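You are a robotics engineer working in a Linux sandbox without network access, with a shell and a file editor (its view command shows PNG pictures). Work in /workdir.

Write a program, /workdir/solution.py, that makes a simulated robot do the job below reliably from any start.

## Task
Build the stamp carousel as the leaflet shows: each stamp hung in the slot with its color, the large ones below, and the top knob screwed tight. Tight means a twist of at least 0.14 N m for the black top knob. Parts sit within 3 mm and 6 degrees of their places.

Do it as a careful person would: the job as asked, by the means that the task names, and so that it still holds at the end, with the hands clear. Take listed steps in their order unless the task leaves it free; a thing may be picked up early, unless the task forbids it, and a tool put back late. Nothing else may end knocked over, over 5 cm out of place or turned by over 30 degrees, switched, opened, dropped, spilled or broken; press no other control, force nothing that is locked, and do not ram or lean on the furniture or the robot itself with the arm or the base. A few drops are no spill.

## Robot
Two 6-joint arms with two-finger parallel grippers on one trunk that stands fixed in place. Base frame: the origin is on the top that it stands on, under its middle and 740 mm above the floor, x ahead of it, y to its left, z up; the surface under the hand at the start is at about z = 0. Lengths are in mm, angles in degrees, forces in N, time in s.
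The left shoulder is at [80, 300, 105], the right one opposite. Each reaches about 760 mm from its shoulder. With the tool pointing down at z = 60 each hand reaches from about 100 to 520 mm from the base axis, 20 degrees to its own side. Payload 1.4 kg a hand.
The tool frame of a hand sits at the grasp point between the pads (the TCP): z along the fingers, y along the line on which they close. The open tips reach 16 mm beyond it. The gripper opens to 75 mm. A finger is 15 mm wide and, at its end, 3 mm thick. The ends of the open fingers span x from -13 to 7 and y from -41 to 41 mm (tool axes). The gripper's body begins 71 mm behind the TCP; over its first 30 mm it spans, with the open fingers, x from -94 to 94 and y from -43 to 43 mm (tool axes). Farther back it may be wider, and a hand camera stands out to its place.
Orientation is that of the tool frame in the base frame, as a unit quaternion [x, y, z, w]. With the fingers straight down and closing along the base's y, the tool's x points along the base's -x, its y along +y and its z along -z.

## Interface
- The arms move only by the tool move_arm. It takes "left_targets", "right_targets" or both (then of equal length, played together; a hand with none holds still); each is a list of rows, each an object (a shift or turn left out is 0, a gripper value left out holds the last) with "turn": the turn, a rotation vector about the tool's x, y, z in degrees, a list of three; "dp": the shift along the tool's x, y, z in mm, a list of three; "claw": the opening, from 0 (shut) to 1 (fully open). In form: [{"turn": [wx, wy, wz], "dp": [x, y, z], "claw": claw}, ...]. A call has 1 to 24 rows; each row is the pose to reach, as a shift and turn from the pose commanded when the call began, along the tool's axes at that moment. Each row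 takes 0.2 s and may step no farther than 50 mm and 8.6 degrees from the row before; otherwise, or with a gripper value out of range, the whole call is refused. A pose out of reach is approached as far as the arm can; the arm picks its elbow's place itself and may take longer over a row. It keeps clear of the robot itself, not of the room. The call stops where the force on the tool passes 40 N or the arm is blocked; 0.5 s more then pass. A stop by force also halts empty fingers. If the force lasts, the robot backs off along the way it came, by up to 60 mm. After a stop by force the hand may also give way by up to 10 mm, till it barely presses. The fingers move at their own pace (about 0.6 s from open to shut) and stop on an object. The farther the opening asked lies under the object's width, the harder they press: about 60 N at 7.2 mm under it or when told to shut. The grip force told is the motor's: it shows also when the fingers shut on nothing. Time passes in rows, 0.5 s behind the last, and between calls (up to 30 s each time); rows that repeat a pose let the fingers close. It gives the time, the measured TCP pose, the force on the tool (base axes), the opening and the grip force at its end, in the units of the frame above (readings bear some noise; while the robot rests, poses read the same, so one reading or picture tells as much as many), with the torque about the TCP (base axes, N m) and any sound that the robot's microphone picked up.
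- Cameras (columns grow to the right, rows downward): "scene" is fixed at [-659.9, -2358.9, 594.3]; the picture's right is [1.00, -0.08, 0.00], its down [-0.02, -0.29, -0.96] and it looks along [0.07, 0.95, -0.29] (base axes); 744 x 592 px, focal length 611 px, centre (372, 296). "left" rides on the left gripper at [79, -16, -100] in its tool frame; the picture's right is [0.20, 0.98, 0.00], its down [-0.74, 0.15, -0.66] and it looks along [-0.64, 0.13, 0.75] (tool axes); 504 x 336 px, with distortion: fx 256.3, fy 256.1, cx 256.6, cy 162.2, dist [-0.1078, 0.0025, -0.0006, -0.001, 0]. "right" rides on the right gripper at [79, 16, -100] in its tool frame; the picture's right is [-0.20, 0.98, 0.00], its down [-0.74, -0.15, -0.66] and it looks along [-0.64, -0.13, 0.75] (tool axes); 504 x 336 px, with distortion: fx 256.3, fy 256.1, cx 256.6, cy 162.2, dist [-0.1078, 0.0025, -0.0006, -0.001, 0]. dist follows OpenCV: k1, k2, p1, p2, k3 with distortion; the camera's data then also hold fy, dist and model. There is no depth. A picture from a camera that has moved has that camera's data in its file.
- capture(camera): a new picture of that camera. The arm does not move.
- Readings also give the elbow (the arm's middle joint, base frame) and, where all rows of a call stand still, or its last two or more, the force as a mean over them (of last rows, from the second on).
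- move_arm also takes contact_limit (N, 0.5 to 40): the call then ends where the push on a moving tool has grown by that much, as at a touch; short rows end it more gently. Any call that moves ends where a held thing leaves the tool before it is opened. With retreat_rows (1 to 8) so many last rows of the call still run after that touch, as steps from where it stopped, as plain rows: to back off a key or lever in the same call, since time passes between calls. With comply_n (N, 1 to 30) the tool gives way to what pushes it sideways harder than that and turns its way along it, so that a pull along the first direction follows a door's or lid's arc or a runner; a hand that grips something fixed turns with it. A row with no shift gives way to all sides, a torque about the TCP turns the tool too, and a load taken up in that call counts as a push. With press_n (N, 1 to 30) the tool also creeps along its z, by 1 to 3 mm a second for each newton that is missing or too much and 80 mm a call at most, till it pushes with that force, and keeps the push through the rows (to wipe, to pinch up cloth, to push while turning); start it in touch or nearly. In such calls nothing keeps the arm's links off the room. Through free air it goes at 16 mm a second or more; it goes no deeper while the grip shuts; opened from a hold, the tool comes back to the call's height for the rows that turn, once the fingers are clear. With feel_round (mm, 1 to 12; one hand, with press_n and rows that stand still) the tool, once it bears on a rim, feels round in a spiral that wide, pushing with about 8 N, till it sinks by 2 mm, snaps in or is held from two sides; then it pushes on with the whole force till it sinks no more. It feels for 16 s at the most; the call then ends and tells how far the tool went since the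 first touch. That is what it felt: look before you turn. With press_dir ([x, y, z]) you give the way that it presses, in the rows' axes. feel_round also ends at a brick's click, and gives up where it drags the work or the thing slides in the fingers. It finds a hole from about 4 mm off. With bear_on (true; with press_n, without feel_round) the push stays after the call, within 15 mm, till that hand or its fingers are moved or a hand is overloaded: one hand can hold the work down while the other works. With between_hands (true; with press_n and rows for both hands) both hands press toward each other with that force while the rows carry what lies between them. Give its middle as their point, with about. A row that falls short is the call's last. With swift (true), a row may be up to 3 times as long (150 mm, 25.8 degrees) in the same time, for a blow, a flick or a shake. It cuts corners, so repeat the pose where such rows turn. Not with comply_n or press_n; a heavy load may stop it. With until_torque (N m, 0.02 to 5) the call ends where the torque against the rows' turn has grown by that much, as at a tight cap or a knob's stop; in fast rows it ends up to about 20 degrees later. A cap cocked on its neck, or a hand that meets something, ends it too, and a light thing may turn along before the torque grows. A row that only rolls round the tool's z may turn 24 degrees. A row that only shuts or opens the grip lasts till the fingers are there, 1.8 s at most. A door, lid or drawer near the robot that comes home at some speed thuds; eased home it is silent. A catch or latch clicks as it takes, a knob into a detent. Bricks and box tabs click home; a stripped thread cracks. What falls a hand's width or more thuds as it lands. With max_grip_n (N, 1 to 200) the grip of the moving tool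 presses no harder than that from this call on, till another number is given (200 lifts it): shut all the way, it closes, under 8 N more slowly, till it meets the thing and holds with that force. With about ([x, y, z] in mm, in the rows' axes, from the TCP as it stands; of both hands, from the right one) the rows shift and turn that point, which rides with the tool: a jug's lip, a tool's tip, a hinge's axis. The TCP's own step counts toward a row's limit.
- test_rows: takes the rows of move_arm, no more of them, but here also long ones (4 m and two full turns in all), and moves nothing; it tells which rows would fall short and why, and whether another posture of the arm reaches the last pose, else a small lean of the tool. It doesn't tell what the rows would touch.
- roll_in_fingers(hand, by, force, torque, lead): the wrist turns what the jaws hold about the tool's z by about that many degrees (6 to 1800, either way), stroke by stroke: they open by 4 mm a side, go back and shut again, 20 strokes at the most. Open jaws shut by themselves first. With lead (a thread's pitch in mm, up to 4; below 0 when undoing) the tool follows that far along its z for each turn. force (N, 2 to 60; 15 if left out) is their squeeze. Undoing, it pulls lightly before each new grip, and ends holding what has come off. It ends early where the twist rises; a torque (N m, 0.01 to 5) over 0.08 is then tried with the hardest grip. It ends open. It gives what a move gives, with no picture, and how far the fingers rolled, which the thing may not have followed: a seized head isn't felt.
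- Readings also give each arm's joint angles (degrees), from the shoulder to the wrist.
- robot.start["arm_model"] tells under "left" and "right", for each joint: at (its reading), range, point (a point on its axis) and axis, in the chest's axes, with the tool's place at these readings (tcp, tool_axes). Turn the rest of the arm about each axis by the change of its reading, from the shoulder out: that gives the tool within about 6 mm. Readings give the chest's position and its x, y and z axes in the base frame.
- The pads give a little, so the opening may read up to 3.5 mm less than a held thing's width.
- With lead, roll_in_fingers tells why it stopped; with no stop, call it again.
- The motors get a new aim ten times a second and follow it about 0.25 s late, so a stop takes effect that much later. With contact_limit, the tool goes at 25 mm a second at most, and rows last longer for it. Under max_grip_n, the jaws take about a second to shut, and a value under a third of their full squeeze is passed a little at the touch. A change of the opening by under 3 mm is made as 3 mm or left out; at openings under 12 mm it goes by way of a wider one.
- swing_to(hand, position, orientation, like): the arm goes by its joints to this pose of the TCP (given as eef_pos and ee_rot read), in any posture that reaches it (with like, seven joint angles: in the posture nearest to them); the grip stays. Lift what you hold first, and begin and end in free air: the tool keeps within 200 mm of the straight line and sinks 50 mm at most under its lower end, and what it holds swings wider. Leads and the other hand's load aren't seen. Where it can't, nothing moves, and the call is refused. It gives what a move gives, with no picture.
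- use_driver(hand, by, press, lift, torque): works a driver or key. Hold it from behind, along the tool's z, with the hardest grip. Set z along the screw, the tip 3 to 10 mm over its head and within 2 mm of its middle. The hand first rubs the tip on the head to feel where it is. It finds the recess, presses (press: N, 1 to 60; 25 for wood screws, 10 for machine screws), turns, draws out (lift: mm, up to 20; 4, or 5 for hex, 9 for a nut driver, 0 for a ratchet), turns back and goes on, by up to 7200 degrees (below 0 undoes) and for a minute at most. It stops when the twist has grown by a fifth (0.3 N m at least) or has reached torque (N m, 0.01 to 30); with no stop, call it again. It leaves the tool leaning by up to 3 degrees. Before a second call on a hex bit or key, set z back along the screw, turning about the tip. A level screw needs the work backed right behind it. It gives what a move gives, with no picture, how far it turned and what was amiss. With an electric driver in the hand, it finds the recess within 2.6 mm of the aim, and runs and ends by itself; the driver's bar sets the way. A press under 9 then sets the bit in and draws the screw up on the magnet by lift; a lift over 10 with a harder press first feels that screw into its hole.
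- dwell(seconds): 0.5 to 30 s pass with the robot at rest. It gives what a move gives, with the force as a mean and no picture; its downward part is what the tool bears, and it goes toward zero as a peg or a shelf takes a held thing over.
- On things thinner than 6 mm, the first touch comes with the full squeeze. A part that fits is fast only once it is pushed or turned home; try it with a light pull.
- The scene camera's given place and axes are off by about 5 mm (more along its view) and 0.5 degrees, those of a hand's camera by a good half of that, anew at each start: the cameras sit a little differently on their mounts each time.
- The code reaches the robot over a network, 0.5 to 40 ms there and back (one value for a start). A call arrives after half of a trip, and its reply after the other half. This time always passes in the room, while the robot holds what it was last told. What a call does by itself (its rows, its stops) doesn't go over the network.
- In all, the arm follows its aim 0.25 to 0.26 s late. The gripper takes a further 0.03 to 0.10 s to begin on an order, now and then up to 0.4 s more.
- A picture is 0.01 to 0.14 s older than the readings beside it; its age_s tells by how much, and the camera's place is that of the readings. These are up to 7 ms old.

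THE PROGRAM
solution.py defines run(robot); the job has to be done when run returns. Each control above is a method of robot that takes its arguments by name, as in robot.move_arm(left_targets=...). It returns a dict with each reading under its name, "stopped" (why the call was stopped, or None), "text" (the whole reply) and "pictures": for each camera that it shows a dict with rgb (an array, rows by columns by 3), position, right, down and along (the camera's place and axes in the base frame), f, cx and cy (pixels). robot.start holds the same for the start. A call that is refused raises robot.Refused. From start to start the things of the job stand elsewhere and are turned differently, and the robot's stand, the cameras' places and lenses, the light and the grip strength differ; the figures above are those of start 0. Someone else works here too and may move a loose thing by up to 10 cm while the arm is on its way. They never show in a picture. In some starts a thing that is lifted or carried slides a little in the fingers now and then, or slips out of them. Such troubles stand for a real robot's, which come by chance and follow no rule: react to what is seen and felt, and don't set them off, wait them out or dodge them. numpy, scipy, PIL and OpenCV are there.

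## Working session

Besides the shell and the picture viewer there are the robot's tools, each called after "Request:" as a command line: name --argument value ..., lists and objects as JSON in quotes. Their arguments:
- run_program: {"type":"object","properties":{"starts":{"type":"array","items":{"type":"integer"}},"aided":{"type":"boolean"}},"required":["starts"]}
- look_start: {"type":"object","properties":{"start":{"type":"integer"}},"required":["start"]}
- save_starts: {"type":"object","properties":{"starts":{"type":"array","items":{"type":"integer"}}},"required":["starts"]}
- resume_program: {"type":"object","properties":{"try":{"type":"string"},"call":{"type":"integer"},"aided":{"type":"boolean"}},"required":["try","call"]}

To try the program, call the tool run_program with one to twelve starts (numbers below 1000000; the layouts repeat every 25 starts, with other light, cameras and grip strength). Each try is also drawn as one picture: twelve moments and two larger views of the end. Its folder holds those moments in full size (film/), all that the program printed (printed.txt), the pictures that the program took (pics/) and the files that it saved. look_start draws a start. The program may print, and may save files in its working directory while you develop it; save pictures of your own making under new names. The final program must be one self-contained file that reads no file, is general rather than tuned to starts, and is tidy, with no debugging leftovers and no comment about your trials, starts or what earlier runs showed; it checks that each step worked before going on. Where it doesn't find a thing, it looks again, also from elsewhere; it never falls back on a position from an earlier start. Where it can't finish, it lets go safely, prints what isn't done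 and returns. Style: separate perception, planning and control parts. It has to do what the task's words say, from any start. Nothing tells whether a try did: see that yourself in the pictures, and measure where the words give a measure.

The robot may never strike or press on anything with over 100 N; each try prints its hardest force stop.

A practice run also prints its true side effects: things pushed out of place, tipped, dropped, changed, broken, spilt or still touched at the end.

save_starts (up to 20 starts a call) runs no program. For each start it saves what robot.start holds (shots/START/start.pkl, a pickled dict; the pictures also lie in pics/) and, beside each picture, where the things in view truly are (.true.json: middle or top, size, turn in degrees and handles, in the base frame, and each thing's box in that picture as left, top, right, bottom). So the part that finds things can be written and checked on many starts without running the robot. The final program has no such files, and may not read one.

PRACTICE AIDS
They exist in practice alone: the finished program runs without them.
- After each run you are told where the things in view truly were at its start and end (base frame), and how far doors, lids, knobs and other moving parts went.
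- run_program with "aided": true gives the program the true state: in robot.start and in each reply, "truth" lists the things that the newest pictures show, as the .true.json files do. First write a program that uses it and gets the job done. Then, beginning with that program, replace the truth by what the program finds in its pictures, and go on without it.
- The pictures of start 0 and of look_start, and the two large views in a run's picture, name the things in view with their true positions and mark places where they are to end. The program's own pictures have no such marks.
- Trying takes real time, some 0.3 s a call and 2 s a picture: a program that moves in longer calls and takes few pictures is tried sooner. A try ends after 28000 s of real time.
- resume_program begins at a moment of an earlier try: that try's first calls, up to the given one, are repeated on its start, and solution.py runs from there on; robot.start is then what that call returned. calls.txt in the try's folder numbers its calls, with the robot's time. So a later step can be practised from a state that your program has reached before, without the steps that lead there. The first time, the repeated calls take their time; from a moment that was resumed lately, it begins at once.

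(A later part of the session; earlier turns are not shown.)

```bash
cd /workdir; cat src/a_geometry.py src/b_arm.py src/c_parts.py
```

```text
import copy
import functools
import itertools
from contextlib import contextmanager, suppress
from dataclasses import dataclass, field, replace

import cv2
import numpy as np
from scipy.optimize import linear_sum_assignment
from scipy.spatial.transform import Rotation

# ======================================================================================
# Geometry. Lengths are in mm, angles in degrees; poses are 4 x 4 matrices (or stacks).
# ======================================================================================

RAD = np.pi / 180
UP = np.array([0.0, 0.0, 1.0])


def rot(axis, angle):
    """Rotation matrices about the axis 0, 1 or 2, for one angle or an array of them."""
    angle = np.asarray(angle, float) * RAD
    i, j = (axis + 1) % 3, (axis + 2) % 3
    matrix = np.zeros(angle.shape + (3, 3))
    matrix[..., axis, axis] = 1
    matrix[..., i, i] = matrix[..., j, j] = np.cos(angle)
    matrix[..., j, i] = np.sin(angle)
    matrix[..., i, j] = -np.sin(angle)
    return matrix


def frame(rotation=np.eye(3), position=(0.0, 0.0, 0.0)):
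    rotation, position = np.asarray(rotation, float), np.asarray(position, float)
    pose = np.zeros(np.broadcast_shapes(rotation.shape[:-2], position.shape[:-1]) + (4, 4))
    pose[..., :3, :3] = rotation
    pose[..., :3, 3] = position
    pose[..., 3, 3] = 1
    return pose


def standing(x, y, z=0.0, yaw=0.0):
    return frame(rot(2, yaw), np.stack(np.broadcast_arrays(x, y, z), -1))


def inverse(pose):
    back = np.swapaxes(pose[..., :3, :3], -1, -2)
    return frame(back, -(back @ pose[..., :3, 3:])[..., 0])


def apply(pose, points):
    """Points (n x 3) of a pose's frame in the parent frame, for each pose of a stack."""
    return np.asarray(points, float) @ np.swapaxes(pose[..., :3, :3], -1, -2) + pose[..., None, :3, 3]


def shifted(pose, shift):
    return frame(pose[..., :3, :3], pose[..., :3, 3] + shift)


def from_twist(twist):
    """The pose for a shift and a rotation vector, given as six numbers."""
    return frame(Rotation.from_rotvec(twist[..., 3:], degrees=True).as_matrix(), twist[..., :3])


def to_twist(pose):
    return np.concatenate([pose[..., :3, 3], Rotation.from_matrix(pose[..., :3, :3]).as_rotvec(degrees=True)], -1)


def gap(a, b):
    """Distance and angle between two poses."""
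    twist = to_twist(inverse(a) @ b)
    return np.linalg.norm(twist[:3]), np.linalg.norm(twist[3:])


def between(a, b, shares):
    """Poses on the straight way from a to b."""
    return a @ from_twist(np.outer(shares, to_twist(inverse(a) @ b)))


def heading(vector):
    return np.arctan2(vector[..., 1], vector[..., 0]) / RAD


def direction(angle):
    return rot(2, angle)[..., 0]


def yaw_of(pose):
    return heading(pose[..., :3, 0])


def lean_of(pose):
    return np.arccos(np.clip(pose[..., 2, 2], -1, 1)) / RAD


def wrap(angle, period=360):
    return (angle + period / 2) % period - period / 2


def unit(vectors):
    return vectors / np.maximum(np.linalg.norm(vectors, axis=-1, keepdims=True), 1e-9)


def circle(radius, z=0.0, count=32, centre=(0.0, 0.0)):
    return direction(np.arange(count) * 360 / count) * radius + [centre[0], centre[1], z]


def box(x, y, z):
    return np.array(list(itertools.product(x, y, z)), float)


def column(points):
    """The upright cylinder (x, y, radius, bottom, top) around the points."""
    centre = (points.min(0) + points.max(0)) / 2
    return np.r_[centre[:2], np.linalg.norm(points[:, :2] - centre[:2], axis=1).max(),
                 points[:, 2].min(), points[:, 2].max()]


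# ======================================================================================
# The arms. Joints are counted so that both arms are alike, each in the frame of its base.
# ======================================================================================

SIDES = {"left": 1, "right": -1}
JOINT_LOW = np.array([-148.0, -88.0, 2.0, -88.0, -88.0, -118.0])
JOINT_HIGH = np.array([148.0, 118.0, 175.0, 88.0, 88.0, 118.0])
JOINT_LEVERS = np.array([7, 7, 6, 4, 4, 2.5])
SHOULDER = np.array([20.0, 0.0, 105.0])
UPPER_ARM, FOREARM, FOREARM_BEND, WRIST = 264.0, 252.24, 13.76, 74.0
TOOL_OFFSET = np.array([44.0, 0.0, 166.3])
FULL_OPENING, SHUT = 75.0, 3.0
# A finger, layer by layer in the tool's frame: z, its least x and its thickness.
FINGER = np.array([(-64, -56, 26), (-45, -58, 21.5), (-12, -29, 7.5), (1.5, -17, 5.2), (16, -3, 2.7)])
FINGER_EDGE = 7.5


def arm_base(hand):
    return standing(60.0, 300.0 * SIDES[hand])


def links(joints):
    """The shoulder, elbow, forearm's end and wrist, and the pose of the tool."""
    q = np.moveaxis(np.asarray(joints, float), -1, 0)
    swivel = rot(2, q[0])
    palm = swivel @ rot(1, q[1] + q[2] + q[3])
    shoulder = swivel @ SHOULDER
    elbow = shoulder + (swivel @ rot(1, q[1]))[..., 2] * UPPER_ARM
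    knuckle = elbow + (swivel @ rot(1, q[1] + q[2] - FOREARM_BEND))[..., 2] * FOREARM
    wrist = knuckle + palm[..., 2] * WRIST
    rotation = palm @ rot(0, q[4]) @ rot(2, q[5])
    return np.stack([shoulder, elbow, knuckle, wrist], -2), frame(rotation, wrist + rotation @ TOOL_OFFSET)


def solve_joints(pose):
    """The joints for a pose of the tool, elbow up; NaN where the arm is too short."""
    wrist = pose[..., :3, 3] - pose[..., :3, :3] @ TOOL_OFFSET
    swivel = heading(wrist)
    turn = rot(2, -swivel) @ pose[..., :3, :3]
    pitch = np.arctan2(turn[..., 0, 2], turn[..., 2, 2]) / RAD % 360
    out = np.hypot(wrist[..., 0], wrist[..., 1]) - SHOULDER[0] - WRIST * np.sin(pitch * RAD)
    up = wrist[..., 2] - SHOULDER[2] - WRIST * np.cos(pitch * RAD)
    cosine = (out ** 2 + up ** 2 - UPPER_ARM ** 2 - FOREARM ** 2) / (2 * UPPER_ARM * FOREARM)
    bend = np.arccos(np.where(abs(cosine) < 1, cosine, np.nan))
    lift = (np.arctan2(out, up) - np.arctan2(FOREARM * np.sin(bend), UPPER_ARM + FOREARM * cosine)) / RAD
    elbow = bend / RAD + FOREARM_BEND
    sway = np.arcsin(np.clip(-turn[..., 1, 2], -1, 1)) / RAD
    roll = np.arctan2(turn[..., 1, 0], turn[..., 1, 1]) / RAD
    return np.stack([swivel, lift, elbow, pitch - lift - elbow, sway, roll], -1)


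def joint_room(joints):
    """How far the joints are from their nearest limit; negative where there is no solution."""
    return np.nan_to_num(np.minimum(joints - JOINT_LOW, JOINT_HIGH - joints).min(-1), nan=-90)


def gravity_load(joints, own=1.0, payload=0.0):
    """The torque in N m on each joint from the arm's own weight and from a payload in kg."""
    points, tool = links(joints)
    shoulder, elbow, knuckle, wrist = np.moveaxis(points, -2, 0)
    weights = [((shoulder + elbow) / 2, 1.2), ((elbow + knuckle) / 2, 1.0), (knuckle, 0.4), (wrist, 0.4),
               (wrist + 60 * tool[..., :3, 2], 0.6)]
    weights = [(centre, own * mass) for centre, mass in weights] + [(tool[..., :3, 3], payload)]
    pitch_axis = rot(2, joints[..., 0])[..., 1]
    sway_axis = np.cross(pitch_axis, wrist - knuckle) / WRIST
    load = np.zeros(joints.shape)
    for joint, pivot, axis, first in ((1, shoulder, pitch_axis, 0), (2, elbow, pitch_axis, 1),
                                      (3, knuckle, pitch_axis, 3), (4, wrist, sway_axis, 4)):
        moment = sum((centre - pivot) * mass for centre, mass in weights[first:]) * 9.81e-3
        load[..., joint] = moment[..., 0] * axis[..., 1] - moment[..., 1] * axis[..., 0]
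    return load


def finger_hulls(opening):
    corners = np.array([corner for z, back, thick in FINGER for corner in
                        ((back, 0, z), (back, 3, z), (FINGER_EDGE, 0, z), (FINGER_EDGE, thick, z))])
    return [(corners + [0, opening / 2, 0]) * [1, side, 1] for side in (-1, 1)]


def tool_pose(position, yaw, tilt):
    """The tool pointing down, then tilted toward the heading yaw; the jaws close level."""
    return frame(rot(2, yaw) @ rot(1, 180 - np.asarray(tilt, float)), position)


class ArmModel:
    """Where the tool and its camera truly are for given readings of the joints."""

    BASE, OFFSET, FLEX, PLAY, MOUNT = (slice(start, start + 6) for start in range(0, 30, 6))
    USUAL = np.r_[np.zeros(12), 0, 0.04, 0.04, 0.3, 0.75, 0, -0.18, -0.05, -0.05, -0.05, -0.14, -0.1, np.zeros(6)]
    SPREAD = np.r_[15, 10, 5, 1.5, 1.5, 0.01, 2, 2, 2, 4, 3, 3, 0.001, 0.03, 0.03, 0.3, 0.4, 0.001,
                   0.08, 0.06, 0.06, 0.08, 0.08, 0.08, 2.5, 2.5, 2.5, 0.4, 0.4, 0.4]

    def __init__(self, hand, errors=USUAL):
        self.hand = hand
        self.revise(errors)

    def revise(self, errors):
        side = SIDES[self.hand]
        axes = np.c_[[0.203 * side, 0.979, 0], [-0.739, 0.152 * side, -0.656], [-0.642, 0.134 * side, 0.755]]
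        mount = frame(Rotation.from_matrix(axes).as_matrix(), [79, -16 * side, -100])
        self.errors = errors
        self.base = arm_base(self.hand) @ from_twist(errors[self.BASE])
        self.mount = mount @ from_twist(errors[self.MOUNT])

    def _slip(self, joints, sense):
        errors = self.errors
        return errors[self.OFFSET] + errors[self.FLEX] * gravity_load(joints) + errors[self.PLAY] * sense

    def links(self, joints, sense=0.0):
        """sense is, for each joint, the way that its motor last pushed (-1 to 1)."""
        points, tool = links(joints + self._slip(joints, sense))
        return apply(self.base, points), self.base @ tool

    def tool(self, joints, sense=0.0):
        return self.links(joints, sense)[1]

    def camera(self, joints, sense=0.0):
        return self.tool(joints, sense) @ self.mount

    def joints(self, pose, sense=0.0):
        true = solve_joints(inverse(self.base) @ pose)
        return true - self._slip(true - self.errors[self.OFFSET], sense)


# ======================================================================================
# The kit. A part's frame is on its axis, in its underside, with z up.
# ======================================================================================

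@dataclass
class Solid:
    """A convex piece of a part. One without paint only hides what is behind it."""
    points: np.ndarray
    paint: str

    def may_hide(self, other, eye):
        """Pieces are stacked along z, so the one on the eye's side of their border is in front."""
        low, high = self.points[:, 2].min(), self.points[:, 2].max()
        if low >= other.points[:, 2].max() - 0.01:
            return eye[2] > low
        return high <= other.points[:, 2].min() + 0.01 and eye[2] < high


@dataclass
class Mark:
    """An edge on a face: its points, the way out of its paint and the way the face looks."""
    points: np.ndarray
    outward: np.ndarray
    facing: np.ndarray
    paint: str


@dataclass
class Shape:
    """What can be seen of a part, the middle of its most striking piece, and what else is in the way."""
    solids: list
    marks: list
    middle: float
    discs: list = field(default_factory=list)

    @property
    def bulk(self):
        return [solid.points for solid in self.solids] + self.discs

    @property
    def points(self):
        return np.concatenate(self.bulk)

    def cloud(self):
        """Points all through the part, near enough together to stand for it in tests of room."""
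        points = np.concatenate([(share * hull[:, None] + (1 - share) * hull).reshape(-1, 3)
                                 for share in (1, 0.75, 0.5) for hull in self.bulk])
        return points[np.unique(points // max(9, self.radius / 5), axis=0, return_index=True)[1]]

    @property
    def radius(self):
        return np.linalg.norm(self.points[:, :2], axis=1).max()


def turned(paint, *rings, count=32):
    """A convex solid of revolution through the (radius, z) rings."""
    return Solid(np.concatenate([circle(radius, z, count) for radius, z in rings]), paint)


def ring(paint, radius, z, count=16, centre=(0.0, 0.0)):
    return Mark(circle(radius, z, count, centre), circle(1, 0, count), np.tile(UP, (count, 1)), paint)


def face_mark(paint, points, outward, facing):
    return Mark(points, *(np.tile(np.array(way, float), (len(points), 1)) for way in (outward, facing)), paint)


NECK, RUBBER_TOP, BLOCK_TOP, FLARE_TOP = 4.2, 3.0, 15.15, 21.0
BORE, PLATE_TOP, HUB_RADIUS, HUB_TOP = 4.5, 4.0, 12.0, 30.0
SLOT_HALF_WIDTH, SLOT_DEPTH, SEAT_INSET, DOT_RADIUS, DOT_INSET = 5.25, 23.25, 18.0, 8.5, 40.5
FOOT_RADIUS, FOOT_TOP, POST_RADIUS, POST_TOP, KNOB_START, PITCH = 60.0, 18.0, 4.0, 208.0, 204.0, 1.25


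def stamp_shape(half_length, half_width, head_radius, head_bottom, close=False):
    """A stamp with its label toward -y. Only close pictures tell the rubber and the label from the block."""
    def slab(paint, inset, *heights):
        return Solid(box(np.array([-1, 1]) * (half_length - 0.6 * inset), np.array([-1, 1]) * (half_width - inset),
                         heights), paint)

    top, end, face = head_bottom + 18.8, half_length - 1.65, [-half_width]
    handle = [turned("handle", (7.35, BLOCK_TOP), (NECK, FLARE_TOP)),
              turned("handle", (NECK, FLARE_TOP), (NECK, head_bottom)),
              turned("handle", (head_radius, head_bottom), (head_radius, top - 5.2),
                     (0.78 * head_radius, top - 1.7), (0.65 * head_radius, top))]
    if not close:
        return Shape([slab("wood", 0, 0, BLOCK_TOP)] + handle, [], head_bottom + 8)
    along, upward = np.linspace(1.3 - end, end - 1.3, int(half_length)), np.linspace(5.5, 11, 5)
    label = [face_mark("label", points, outward, (0, -1, 0)) for points, outward in (
        (box(along, face, [13.0]), UP), (box(along, face, [3.9]), -UP),
        (box([end], face, upward), (1, 0, 0)), (box([-end], face, upward), (-1, 0, 0)))]
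    return Shape([slab("rubber", 0.7, 0, RUBBER_TOP), slab("wood", 0, RUBBER_TOP, BLOCK_TOP)] + handle, label,
                 head_bottom + 8)


def wheel_shape(radius, slots):
    marks = [ring("bore", BORE, HUB_TOP), ring("plate", HUB_RADIUS, HUB_TOP, 24)]
    rim = direction(np.linspace(9, 360 / slots - 9, 12))
    flank = np.linspace(radius - SLOT_DEPTH + 5, radius - 7, 5)
    edges = np.concatenate([rim * radius, box(flank, [-SLOT_HALF_WIDTH], [0]), box(flank, [SLOT_HALF_WIDTH], [0]),
                            box([radius - SLOT_DEPTH], (-1.5, 0, 1.5), [0])]) + PLATE_TOP * UP
    outward = np.concatenate([rim, [[0, 1, 0]] * 5, [[0, -1, 0]] * 5, [[1, 0, 0]] * 3])
    for turn in rot(2, np.arange(slots) * 360 / slots):
        marks.append(ring("dot", DOT_RADIUS, PLATE_TOP, 16, turn[:2, 0] * (radius - DOT_INSET)))
        marks.append(Mark(edges @ turn.T, outward @ turn.T, np.tile(UP, (len(edges), 1)), "plate"))
    plate = turned("", (radius, 0), (radius, PLATE_TOP), (0.7 * radius, 0), (0.4 * radius, 0)).points
    return Shape([turned("", (HUB_RADIUS, PLATE_TOP), (HUB_RADIUS, HUB_TOP - 0.1))], marks, PLATE_TOP, [plate])


def tube_shape(paint, radius, height):
    return Shape([turned(paint, (radius, 0), (radius, height))], [ring("bore", BORE, height)], 0.6 * height)


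STAMPS = {"large stamp": (18.5, 10.15, 11.2, 43.7), "small stamp": (12.1, 8.1, 9.25, 37.7)}
WHEELS = {"large wheel": (88.0, 8), "small wheel": (70.0, 6)}
SHAPES = {**{kind: stamp_shape(*sizes) for kind, sizes in STAMPS.items()},
          **{kind: wheel_shape(*sizes) for kind, sizes in WHEELS.items()},
          "long sleeve": tube_shape("walnut", 11, 65), "short sleeve": tube_shape("walnut", 11, 45),
          "collar": tube_shape("brass", 14, 8),
          "knob": Shape([turned("black", (9, 0), (9, 15)), turned("black", (15, 15), (15, 26.3), (11.4, 29.3))], [], 22),
          "foot": Shape([turned("iron", (FOOT_RADIUS, 0), (FOOT_RADIUS, 8.4), (54, 10), (12, FOOT_TOP), count=64)],
                        [], 8, [turned("", (POST_RADIUS, FOOT_TOP), (POST_RADIUS, POST_TOP)).points])}
CLOSE_SHAPES = {**SHAPES, **{kind: stamp_shape(*sizes, close=True) for kind, sizes in STAMPS.items()}}
COLORS = {"red": (178, 50, 43), "orange": (211, 110, 36), "yellow": (211, 175, 41), "green": (67, 139, 65),
          "blue": (56, 84, 182), "teal": (50, 165, 160), "purple": (112, 66, 158), "pink": (229, 146, 177),
          "black": (40, 40, 40)}
LARGE_COLORS = ("red", "orange", "yellow", "green", "blue", "teal", "purple", "pink")
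SMALL_COLORS = ("red", "orange", "yellow", "green", "blue", "black")
PALETTES = {"large stamp": LARGE_COLORS, "large wheel": LARGE_COLORS,
            "small stamp": SMALL_COLORS, "small wheel": SMALL_COLORS}
COUNTS = {kind: len(PALETTES[kind]) if kind in STAMPS else 1 for kind in SHAPES}
# The leaflet: what goes on the post, in order, at which height, and which stamps a wheel carries.
SEATS = {"long sleeve": 18.0, "large wheel": 83.0, "short sleeve": 113.0, "small wheel": 158.0,
         "collar": 188.0, "knob": 196.0}
CARRIES = {"large wheel": "large stamp", "small wheel": "small stamp"}


def toppled(kind, spin, balance):
    """A part on its side with its middle over the origin: turned by spin about its axis, then tipped
    until the point of its axis at the height balance is as low as it gets."""
    shape = SHAPES[kind]
    poses = frame(rot(1, np.arange(60, 120, 0.5)) @ rot(2, spin)) @ standing(0, 0, -shape.middle)
    poses = shifted(poses, -apply(poses, shape.points)[..., 2].min(1)[:, None] * UP)
    return poses[np.argmin(apply(poses, [balance * UP])[:, 0, 2])]


LYING = {**{kind: [toppled(kind, spin, 24) for spin in (0, 90)] for kind in STAMPS},
         **{kind: [toppled(kind, 0, 24)] for kind in ("long sleeve", "short sleeve")},
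         "knob": [toppled("knob", 0, balance) for balance in (10, 20)]}


def rests_of(kind):
    """The ways in which a part can rest on the table, the two upright ones first."""
    return [rest @ turn for rest in [np.eye(4), *LYING.get(kind, ())] for turn in standing(0, 0, 0, [0, 180])]


def slot_pose(wheel, angle, out=0.0, up=0.0):
    """A stamp in the frame of a wheel of this kind: in the slot at that angle, its label outward."""
    radius, head_bottom = WHEELS[wheel][0], STAMPS[CARRIES[wheel]][3]
    return standing(0, 0, 0, angle) @ standing(radius - SEAT_INSET + out, 0, PLATE_TOP - head_bottom + up, 90)


def hung_shape(wheel, out=0.0, up=0.0):
    """A stamp at its slot, with the plate that hides some of it."""
    stamp = CLOSE_SHAPES[CARRIES[wheel]]
    plate = Solid(apply(inverse(slot_pose(wheel, 0, out, up)), SHAPES[wheel].discs[0]), "")
    return Shape(stamp.solids + [plate], stamp.marks, stamp.middle)
```

```bash
cd /workdir; cat src/d_view.py src/e_map.py src/f_find.py
```

```text
# ======================================================================================
# Perception: pictures, outlines and fitting a shape to a picture
# ======================================================================================

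class View:
    """A picture of a hand camera and how its arm stood. Points are given in the camera's frame."""

    def __init__(self, picture, model, joints, sense, opening):
        self.model, self.joints, self.sense = model, joints, sense
        self.rgb = picture["rgb"].astype(np.float32)
        self.light = (self.rgb / 255) ** 2.2
        self.size = np.array(self.rgb.shape[1::-1])
        self.focal = np.array([picture["f"], picture.get("fy", picture["f"])], float)
        self.centre = np.array([picture["cx"], picture["cy"]], float)
        self.lens = np.array(picture.get("dist", np.zeros(5)), float)
        self.hidden = np.zeros(self.rgb.shape[:2], np.uint8)
        for hull in finger_hulls(opening):
            self.cover(self.hidden, apply(inverse(model.mount), hull), 4)
        self.hidden[int(0.78 * self.size[1]):, int(0.12 * self.size[0]):int(0.88 * self.size[0])] = 1

    @property
    def pose(self):
        return self.model.camera(self.joints, self.sense)

    def project(self, points):
        """Pixels of the points; what is far outside the picture stays outside."""
        flat = points[..., :2] / np.maximum(points[..., 2:], 1.0)
        x, y = flat[..., 0], flat[..., 1]
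        k1, k2, p1, p2, k3 = self.lens
        r2 = np.minimum(x * x + y * y, 2.6)
        scale = 1 + r2 * (k1 + r2 * (k2 + r2 * k3))
        near = r2 < 2.6
        bent = np.stack([x * scale + near * (2 * p1 * x * y + p2 * (r2 + 2 * x * x)),
                         y * scale + near * (2 * p2 * x * y + p1 * (r2 + 2 * y * y))], -1)
        return np.clip(bent * self.focal + self.centre, -5000, 5000)

    def locate(self, points):
        """Pixels of points that are given in the base frame, and their distances."""
        local = apply(inverse(self.pose), points.reshape(-1, 3)).reshape(points.shape)
        return np.where(local[..., 2:] > 20, self.project(local), -5000), np.linalg.norm(local, axis=-1)

    def sample(self, pixels, image=None):
        """Colors (or the values of another image of this size) at the pixels."""
        image = self.rgb if image is None else image
        shape = pixels.shape[:-1] + image.shape[2:]
        count = pixels.size // 2
        grid = np.zeros((count // 512 + 1, 512, 2), np.float32)
        grid.reshape(-1, 2)[:count] = pixels.reshape(-1, 2)
        values = cv2.remap(image, grid, None, cv2.INTER_LINEAR, borderMode=cv2.BORDER_REPLICATE)
        return values.reshape((-1,) + image.shape[2:])[:count].reshape(shape)

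    def shows(self, pixels, border=3):
        inside = np.all((pixels >= border) & (pixels < self.size - 1 - border), -1)
        at = np.clip(np.rint(pixels), 0, self.size - 1).astype(int)
        return inside & (self.hidden[at[..., 1], at[..., 0]] == 0)

    def cover(self, mask, points, margin=2):
        """Paints the convex hull of the points into the mask."""
        if points[:, 2].min() > 5:
            hull = cv2.convexHull(np.rint(self.project(points)).astype(np.int32))
            cv2.fillConvexPoly(mask, hull, 1)
            if margin:
                cv2.polylines(mask, [hull], True, 1, 2 * margin)

    def without(self, hulls, margin=2):
        """The same view with these convex things hidden as well."""
        other = copy.copy(self)
        other.hidden = self.hidden.copy()
        for points in hulls:
            self.cover(other.hidden, points, margin)
        return other


@dataclass
class Outline:
    """Samples of a shape's visible edges: where they are on the shape and in the picture."""
    points: np.ndarray
    pixels: np.ndarray
    normals: np.ndarray
    paints: np.ndarray

    def only(self, keep):
        return Outline(self.points[keep], self.pixels[keep], self.normals[keep], self.paints[keep])

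    def uncrowded(self):
        """Without the samples that run so close beside the edge of a label that they merge with it."""
        label = self.paints == "label"
        near = np.linalg.norm(self.pixels[:, None] - self.pixels[label], axis=2) < 2.8
        return self.only(label | ~np.any(near & (abs(self.normals @ self.normals[label].T) > 0.7), 1))


def outline(view, shape, pose, spacing=2.0):
    """The edges of a shape at this pose in the camera's frame; normals point out of the paint."""
    eye = inverse(pose)[:3, 3]
    hulls, parts = [], []
    for solid in shape.solids:
        pixels = view.project(apply(pose, solid.points))
        order = cv2.convexHull(pixels.astype(np.float32), returnPoints=False)[:, 0]
        corners = pixels[order]
        sides = np.roll(corners, -1, 0) - corners
        normals = unit(sides[:, ::-1] * [1, -1])
        hulls.append((corners, normals))
        if solid.paint:
            ends = np.r_[0, np.cumsum(np.linalg.norm(sides, axis=1))]
            count = int(np.clip(ends[-1] / spacing, 12, 160))
            along = np.interp((np.arange(count) + 0.5) / count * ends[-1], ends, np.arange(len(ends)))
            side = np.minimum(along.astype(int), len(order) - 1)
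            first, second = solid.points[order[side]], solid.points[np.roll(order, -1)[side]]
            parts.append((solid, first + (second - first) * (along - side)[:, None], normals[side]))
    for mark in shape.marks:
        seen = np.sum(unit(eye - mark.points) * mark.facing, 1) > 0.12
        points = mark.points[seen]
        step = view.project(apply(pose, points + 0.1 * np.cross(mark.facing, mark.outward)[seen]))
        pixels = view.project(apply(pose, points))
        normals = unit((step - pixels)[:, ::-1] * [1, -1])
        outward = view.project(apply(pose, points + 0.1 * mark.outward[seen])) - pixels
        parts.append((mark, points, normals * np.sign(np.sum(normals * outward, 1))[:, None]))
    kept = []
    for owner, points, normals in parts:
        pixels = view.project(apply(pose, points))
        keep = view.shows(pixels) & (apply(pose, points)[:, 2] > 20)
        for solid, (corners, sides) in zip(shape.solids, hulls):
            if solid is not owner and (solid.paint == owner.paint or solid.may_hide(owner, eye)):
                keep &= (pixels @ sides.T - np.sum(corners * sides, 1)).max(1, initial=-1) > 1.0
        kept.append((points[keep], pixels[keep], normals[keep], np.full(keep.sum(), owner.paint, object)))
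    return Outline(*(np.concatenate(column) for column in zip(*kept))).uncrowded()


def find_edges(view, line, reach):
    """For each sample, the offset along its normal to the nearest clear edge, and its contrast."""
    steps = np.arange(-reach - 2, reach + 2.01, 0.5)
    light = view.sample(line.pixels[:, None] + line.normals[:, None] * steps[:, None], view.light)
    shade = 255 * light ** (1 / 2.2)
    slope = np.linalg.norm(shade[:, 2:] - shade[:, :-2], axis=2)
    steps = steps[1:-1]
    peak = np.zeros(slope.shape, bool)
    peak[:, 3:-3] = (slope[:, 3:-3] >= slope[:, 2:-4]) & (slope[:, 3:-3] >= slope[:, 4:-2])
    merit = peak * slope / (slope + 15) * np.exp(-0.5 * (steps / reach) ** 2)
    best, each = merit.argmax(1), np.arange(len(merit))
    contrast = np.where(merit.max(1) > 0, slope[each, best], 0)
    rise = light[:, 2:] - light[:, :-2]
    rise = np.sum(rise * unit(rise[each, best])[:, None], 2) * (abs(steps - steps[best, None]) <= 1.5)
    weight = np.maximum(rise - 0.55 * rise.max(1, keepdims=True), 0)
    return (weight * steps).sum(1) / np.maximum(weight.sum(1), 1e-9), contrast


@dataclass
class Fit:
    """A shape's pose in the camera's frame and how well the picture supports it.

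    pull is the twist by which the picture alone would move the pose on, and surprise tells how
    far the pose is from its prior, as a sum of squares in units of the slack.
    """
    pose: np.ndarray
    information: np.ndarray
    pull: np.ndarray
    support: float
    samples: int
    surprise: float = 0.0

    @property
    def merit(self):
        return self.support - 0.004 * min(self.surprise, 30)


def fit_shape(view, shape, pose, slack, reaches=(5, 3, 2, 1.5), prior=None, pivot=np.eye(4)):
    """Moves the pose onto the picture's edges.

    slack gives how far the prior pose may be off, along and about the axes of a pivot on the shape.
    """
    prior = pose if prior is None else prior
    nudges = from_twist(0.01 * np.eye(6))
    scaled = to_twist(inverse(pivot) @ nudges @ pivot) / 0.01 / slack
    stiffness = scaled @ scaled.T
    for reach in reaches:
        line = outline(view, shape, pose)
        if len(line.points) < 10:
            return Fit(pose, np.zeros((6, 6)), np.zeros(6), 0.0, 0)
        offsets, contrast = find_edges(view, line, reach)
        moved = view.project(apply(pose @ nudges, line.points))
        jacobian = np.sum((moved - line.pixels) * line.normals, 2).T / 0.01
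        trust = contrast ** 2 / (contrast ** 2 + 8.0 ** 2) / 0.5 ** 2
        away, step = to_twist(inverse(prior) @ pose), np.zeros(6)
        for scale in np.geomspace(reach * 0.6, max(0.35, reach * 0.15), 5):
            weight = trust / (1 + ((offsets - jacobian @ step) / scale) ** 2) ** 2
            information = jacobian.T @ (jacobian * weight[:, None])
            step = np.linalg.solve(information + stiffness, jacobian.T @ (weight * offsets) - stiffness @ away)
        pose = pose @ from_twist(step)
    support = np.mean((abs(offsets - jacobian @ step) < 0.8) & (contrast > 5))
    pull = np.linalg.solve(information + 0.01 * np.eye(6), jacobian.T @ (weight * (offsets - jacobian @ step)))
    return Fit(pose, information, pull, support, len(offsets), (away + step) @ stiffness @ (away + step))


def best_fit(fits, enough):
    """The best of these fits, which are made one by one until one is good enough."""
    best = next(fits)
    while best.merit < enough and (fit := next(fits, None)):
        best = max(best, fit, key=lambda fit: fit.merit)
    return best


def fit_near(view, shape, pose, slack, pivot, slips, enough):
    """The fit of a shape that is most likely still at this pose, but may have made one of these slips."""
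    starts = [(pose, (2.5, 2, 1.5))] + [(pose @ pivot @ slip @ inverse(pivot), (9, 6, 4, 3, 2, 1.5)) for slip in slips]
    return best_fit((fit_shape(view, shape, start, slack, reaches, pose, pivot) for start, reaches in starts), enough)


# ======================================================================================
# Perception: one map of the table and the errors of both arms, from all that was seen
# ======================================================================================

class Place:
    """Where a part rested for a while: its x, y and yaw are refined as it is seen."""

    def __init__(self, pose, rest=np.eye(4)):
        level = pose @ inverse(rest)
        self.values, self.rest = np.r_[level[:2, 3], yaw_of(level)], rest

    @property
    def pose(self):
        return standing(*self.values[:2], 0, self.values[2]) @ self.rest


class Attached:
    """Where a part is that rides on something else with a pose: a hand, the post or a wheel."""

    def __init__(self, base, offset):
        self.base, self.offset = base, offset

    @property
    def pose(self):
        return self.base.pose @ self.offset


class Sighting:
    """The fit of a part at a place in one picture."""

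    FLOOR = np.diag(np.square([0.3, 0.3, 0.3, 0.12, 0.12, 0.12]))

    def __init__(self, view, fit, place):
        self.model, self.joints, self.sense = view.model, view.joints, view.sense
        self.back, self.pull, self.place, self.rest = inverse(fit.pose), fit.pull, place, place.rest
        spread = np.linalg.inv(0.25 * fit.information + 1e-4 * np.eye(6)) + self.FLOOR
        self.scale = np.linalg.inv(np.linalg.cholesky(spread))


class Map:
    def __init__(self):
        self.models = {hand: ArmModel(hand) for hand in SIDES}
        self.sightings = []

    def knows(self, model):
        """Whether this arm's camera has seen enough to tell how the arm truly stands."""
        return len({tuple(sighting.joints) for sighting in self.sightings if sighting.model is model}) >= 3

    @staticmethod
    def _misses(model, sightings):
        """How far each sighting lies from the map, in units of its own uncertainty, and the
        slopes of that by the model's errors and by the place's values."""
        joints, senses, backs, pulls, scales, rests, values = map(np.array, zip(*[
            (one.joints, one.sense, one.back, one.pull, one.scale, one.rest, one.place.values) for one in sightings]))

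        def misses(errors, values):
            cameras = ArmModel(model.hand, errors).camera(joints, senses)
            seen = inverse(cameras) @ standing(values[:, 0], values[:, 1], 0, values[:, 2]) @ rests
            return np.einsum("nij,nj->ni", scales, to_twist(backs @ seen) - pulls)

        now = misses(model.errors, values)
        nudged = [misses(model.errors + row[:-3], values + row[-3:]) for row in 0.001 * np.eye(len(model.errors) + 3)]
        return now, np.moveaxis(nudged - now, 0, -1) / 0.001

    def adjust(self, tolerances=(3,)):
        """Refines places and arm models; sightings far beyond the tolerance count for little."""
        places = list(dict.fromkeys(sighting.place for sighting in self.sightings))
        count = len(ArmModel.USUAL)
        index = {place: 2 * count + 3 * number + np.arange(3) for number, place in enumerate(places)}
        firmness = np.r_[np.tile(ArmModel.SPREAD, 2) ** -2.0, np.full(3 * len(places), 1e-4)]
        for tolerance in tolerances:
            normal, moment = np.diag(firmness), np.zeros(len(firmness))
            for first, model in zip((0, count), self.models.values()):
                moment[first:first + count] = (ArmModel.USUAL - model.errors) / ArmModel.SPREAD ** 2
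                own = [sighting for sighting in self.sightings if sighting.model is model]
                for sighting, miss, slope in zip(own, *self._misses(model, own)) if own else ():
                    used = np.r_[first:first + count, index[sighting.place]]
                    weight = 1 / (1 + miss @ miss / tolerance ** 2)
                    normal[np.ix_(used, used)] += weight * slope.T @ slope
                    moment[used] -= weight * slope.T @ miss
            step = np.linalg.solve(normal, moment)
            for first, model in zip((0, count), self.models.values()):
                model.revise(model.errors + step[first:first + count])
            for place in places:
                place.values = place.values + step[index[place]]


# ======================================================================================
# Perception: searching pictures for parts and reading their colors
# ======================================================================================

def table_grid(x, y, step):
    """Points (rows x columns x 3) on the table between these bounds."""
    return np.stack(np.meshgrid(np.arange(*x, step), np.arange(*y, step), [0.0], indexing="ij"), -1)[:, :, 0]


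def peaks(grid, merit, apart, least):
    """The grid's points where the merit is the highest within so many steps, best first."""
    merit = merit.astype(np.float32)
    top = (merit >= cv2.dilate(merit, np.ones((2 * apart + 1,) * 2))) & (merit > least)
    return grid[top][np.argsort(-merit[top])]


def disc_sums(values, weights, radius):
    """Over a disc around each cell: the weighted sum, the weights' sum and the area."""
    disc = cv2.getStructuringElement(cv2.MORPH_ELLIPSE, (2 * int(radius) + 1,) * 2).astype(np.float32)
    return np.array([cv2.filter2D(np.float32(cells), -1, disc, borderType=cv2.BORDER_CONSTANT)
                     for cells in (values * weights, weights)] + [np.full(values.shape, disc.sum())])


def find_wheel(view, kind, grid):
    """The best fit of a wheel anywhere on the table, even if the camera's place is known badly."""
    radius, slots = WHEELS[kind]
    cells = radius / (grid[1, 0, 0] - grid[0, 0, 0])
    pixels, distance = view.locate(grid)
    shade, shown = np.log(view.sample(pixels)[..., 2] + 10), view.shows(pixels) & (distance < 750)
    disc = disc_sums(shade, shown, cells)
    rim = disc_sums(shade, shown, 1.25 * cells) - disc
    contrast = disc[0] / np.maximum(disc[1], 1) - rim[0] / np.maximum(rim[1], 1)
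    angles, fits = np.arange(0, 360, 2.5), []
    for spot in peaks(grid, contrast * (disc[1] > 0.55 * disc[2]) * (rim[1] > 0.4 * rim[2]), int(cells), 0.22)[:2]:
        pixels = view.locate(spot + direction(angles) * [[[radius - DOT_INSET]], [[radius - 12]]])[0]
        shade, shown = view.sample(pixels).min(-1), view.shows(pixels)
        wave = np.sum(shown * (np.median(shade) - shade) * np.exp(1j * slots * angles * RAD))
        pose = inverse(view.pose) @ standing(*spot, np.angle(wave, deg=True) / slots)
        fits.append(fit_shape(view, SHAPES[kind], pose, (15, 15, 25, 4, 4, 6), (9, 7, 5, 3, 2, 1.5)))
    return max((fit for fit in fits if fit.support > 0.8 and fit.samples > 120), key=lambda fit: fit.support,
               default=None)


def blob_spots(views, grid, height, radius):
    """Places over which the pictures show a patch unlike what lies this far around it, best first."""
    total, weight = np.zeros((2,) + grid.shape[:2])
    for view in views:
        pixels, distance = view.locate(grid + height * UP)
        near = view.shows(pixels, border=8) & (distance < 700)
        pixels, distance = pixels[near], distance[near]
        stretch = np.sqrt(1 + np.sum(((pixels - view.centre) / view.focal) ** 2, 1))
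        around = pixels + circle(radius, count=8)[:, None, :2] * (view.focal[0] * stretch / distance)[:, None]
        soft = cv2.GaussianBlur(np.log(view.rgb + 10), (0, 0), 0.075 * radius)
        contrast = np.sort(np.linalg.norm(view.sample(around, soft) - view.sample(pixels, soft), axis=-1), 0)[2]
        trust = np.minimum(1, (400 / distance) ** 2)
        total[near] += trust * contrast / (contrast + 0.4)
        weight[near] += trust
    return peaks(grid, cv2.GaussianBlur(total / (weight + 0.5), (0, 0), 0.06 * radius), int(radius / 4), 0.12)


def align(views, shape, poses, reach):
    """Of these poses, each shifted over the table by up to reach, the one that best meets edges."""
    shifts = box(*[np.linspace(-reach, reach, int(reach) + 1)] * 2, [0])
    total, weight = np.zeros((2, len(poses), len(shifts)))
    for view in views:
        back = inverse(view.pose)
        for number, pose in enumerate(poses):
            line = outline(view, shape, back @ pose, spacing=3)
            if len(line.points) > 10:
                middle = apply(back @ pose, line.points).mean(0)
                pixels = line.pixels + (view.project(middle + shifts @ back[:3, :3].T) - view.project(middle))[:, None]
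                step = np.clip(500 / middle[2], 1.2, 3) * line.normals
                contrast = np.linalg.norm(view.sample(pixels + step) - view.sample(pixels - step), axis=-1)
                shown = view.shows(pixels)
                total[number] += np.sum(shown * contrast / (contrast + 25), 1)
                weight[number] += shown.sum(1)
    number, best = np.unravel_index(np.argmax(total / (weight + 10)), total.shape)
    return shifted(poses[number], shifts[best])


def trial(views, kind, spot, rest):
    """How well (0 to 1) the pictures agree on a part of this kind near the spot, and its place."""
    shape = SHAPES[kind]
    if lean_of(rest) > 45:
        pose = align(views, shape, standing(*spot, np.arange(0, 360, 12)) @ rest, 20)
        pose = align(views, shape, pose @ inverse(rest) @ standing(0, 0, 0, np.arange(-9, 10, 3)) @ rest, 4)
    else:
        pose = align(views, shape, [standing(*spot)], 30 if kind == "foot" else 14)
        if kind in STAMPS:
            pose = align(views, shape, pose @ standing(0, 0, 0, np.arange(0, 180, 15)), 4)
    fits = [fit_shape(view, shape, inverse(view.pose) @ pose, (1.5, 1.5, 1, 0.3, 0.3, 5), (3, 2, 1.5),
                      pivot=inverse(rest)) for view in views]
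    weights = np.minimum([fit.samples for fit in fits], 70)
    return weights @ [fit.support for fit in fits] / (weights.sum() + 8), Place(pose, rest)


def sight_quality(view, cameras, points, border=22):
    """How well (0 to 1) each camera pose shows each point, with the lens and mask of this view."""
    local = apply(inverse(cameras), points)
    distance = np.linalg.norm(local, axis=-1)
    steep = (cameras[:, None, 2, 3] - points[:, 2]) / distance
    shown = view.shows(view.project(local), border) & (local[..., 2] > 20)
    return shown * np.minimum(1, (420 / distance) ** 2) * np.clip(steep / 0.6, 0, 1)


def patch_color(view, points, least=0.99):
    """The median color at points of the base frame; NaN if too few of them are shown."""
    pixels = view.locate(points)[0]
    shown = view.shows(pixels)
    return np.median(view.sample(pixels[shown]), 0) if shown.mean() >= least else np.full(3, np.nan)


def handle_color(view, kind, pose):
    radius, bottom = STAMPS[kind][2:]
    return patch_color(view, apply(pose, box(*[(-0.4 * radius, 0, 0.4 * radius)] * 2, (bottom + 5, bottom + 10))))


def dot_colors(view, kind, pose):
    """The colors of a wheel's dots, free of the cast that the white between them has."""
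    radius, slots = WHEELS[kind]
    patch = circle(3.5, PLATE_TOP, 8, (radius - DOT_INSET, 0))
    colors = np.array([patch_color(view, apply(pose @ turn, patch))
                       for turn in standing(0, 0, 0, np.arange(2 * slots) * 180 / slots)])
    whites = colors[1::2][np.isfinite(colors[1::2, 0])]
    return colors[::2] * 220 / (np.median(whites, 0) if len(whites) else np.nan)


def color_distances(colors, names):
    """How unlike each color is to each named one, whatever the brightness; 0 where none was seen."""
    both = np.vstack([colors, [COLORS[name] for name in names]])
    chroma = both - both.mean(1, keepdims=True)
    tints = chroma / (np.linalg.norm(chroma, axis=1) + 0.15 * both.max(1) + 3)[:, None]
    return np.nan_to_num(np.linalg.norm(tints[:len(colors), None] - tints[len(colors):], axis=2))


def median_color(colors):
    colors = np.reshape(colors, (-1, 3))
    colors = colors[np.isfinite(colors[:, 0])]
    return np.median(colors, 0) if len(colors) else np.full(3, np.nan)


def name_colors(colors, palette):
    """A different name of the palette for each color."""
    return [palette[index] for index in linear_sum_assignment(color_distances(colors, palette) ** 2)[1]]


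def shows_block(view, shape, pose):
    """Whether enough of a stamp's block is in sight to tell how it is turned."""
    return bool(np.sum(outline(view, shape, pose).paints != "handle") >= 35)


def label_evidence(view, kind, pose, shape):
    """Above 0 if the picture shows the white label on the block's -y side or bare wood on its +y side."""
    half_length, half_width = STAMPS[kind][:2]
    local = inverse(view.pose) @ pose
    eye = inverse(local)[:3, 3]
    size = abs(unit(eye)[1]) * 10 * view.focal[0] / np.linalg.norm(eye)
    view = view.without([apply(local, solid.points) for solid in shape.solids if solid.points[0, 2] > FLARE_TOP], 0)
    face = box(np.linspace(-0.75, 0.75, 9) * half_length, [np.sign(eye[1]) * half_width], (6, 8.5, 11))
    pixels = view.project(apply(local, face))
    shown = view.shows(pixels)
    if shown.mean() < 0.6:
        return 0.0
    red, _, blue = view.sample(pixels[shown]).mean(0) + 1
    return -np.sign(eye[1]) * np.clip(blue / red - 0.56, -0.15, 0.15) * np.clip(size - 1.2, 0, 8) ** 1.5
```

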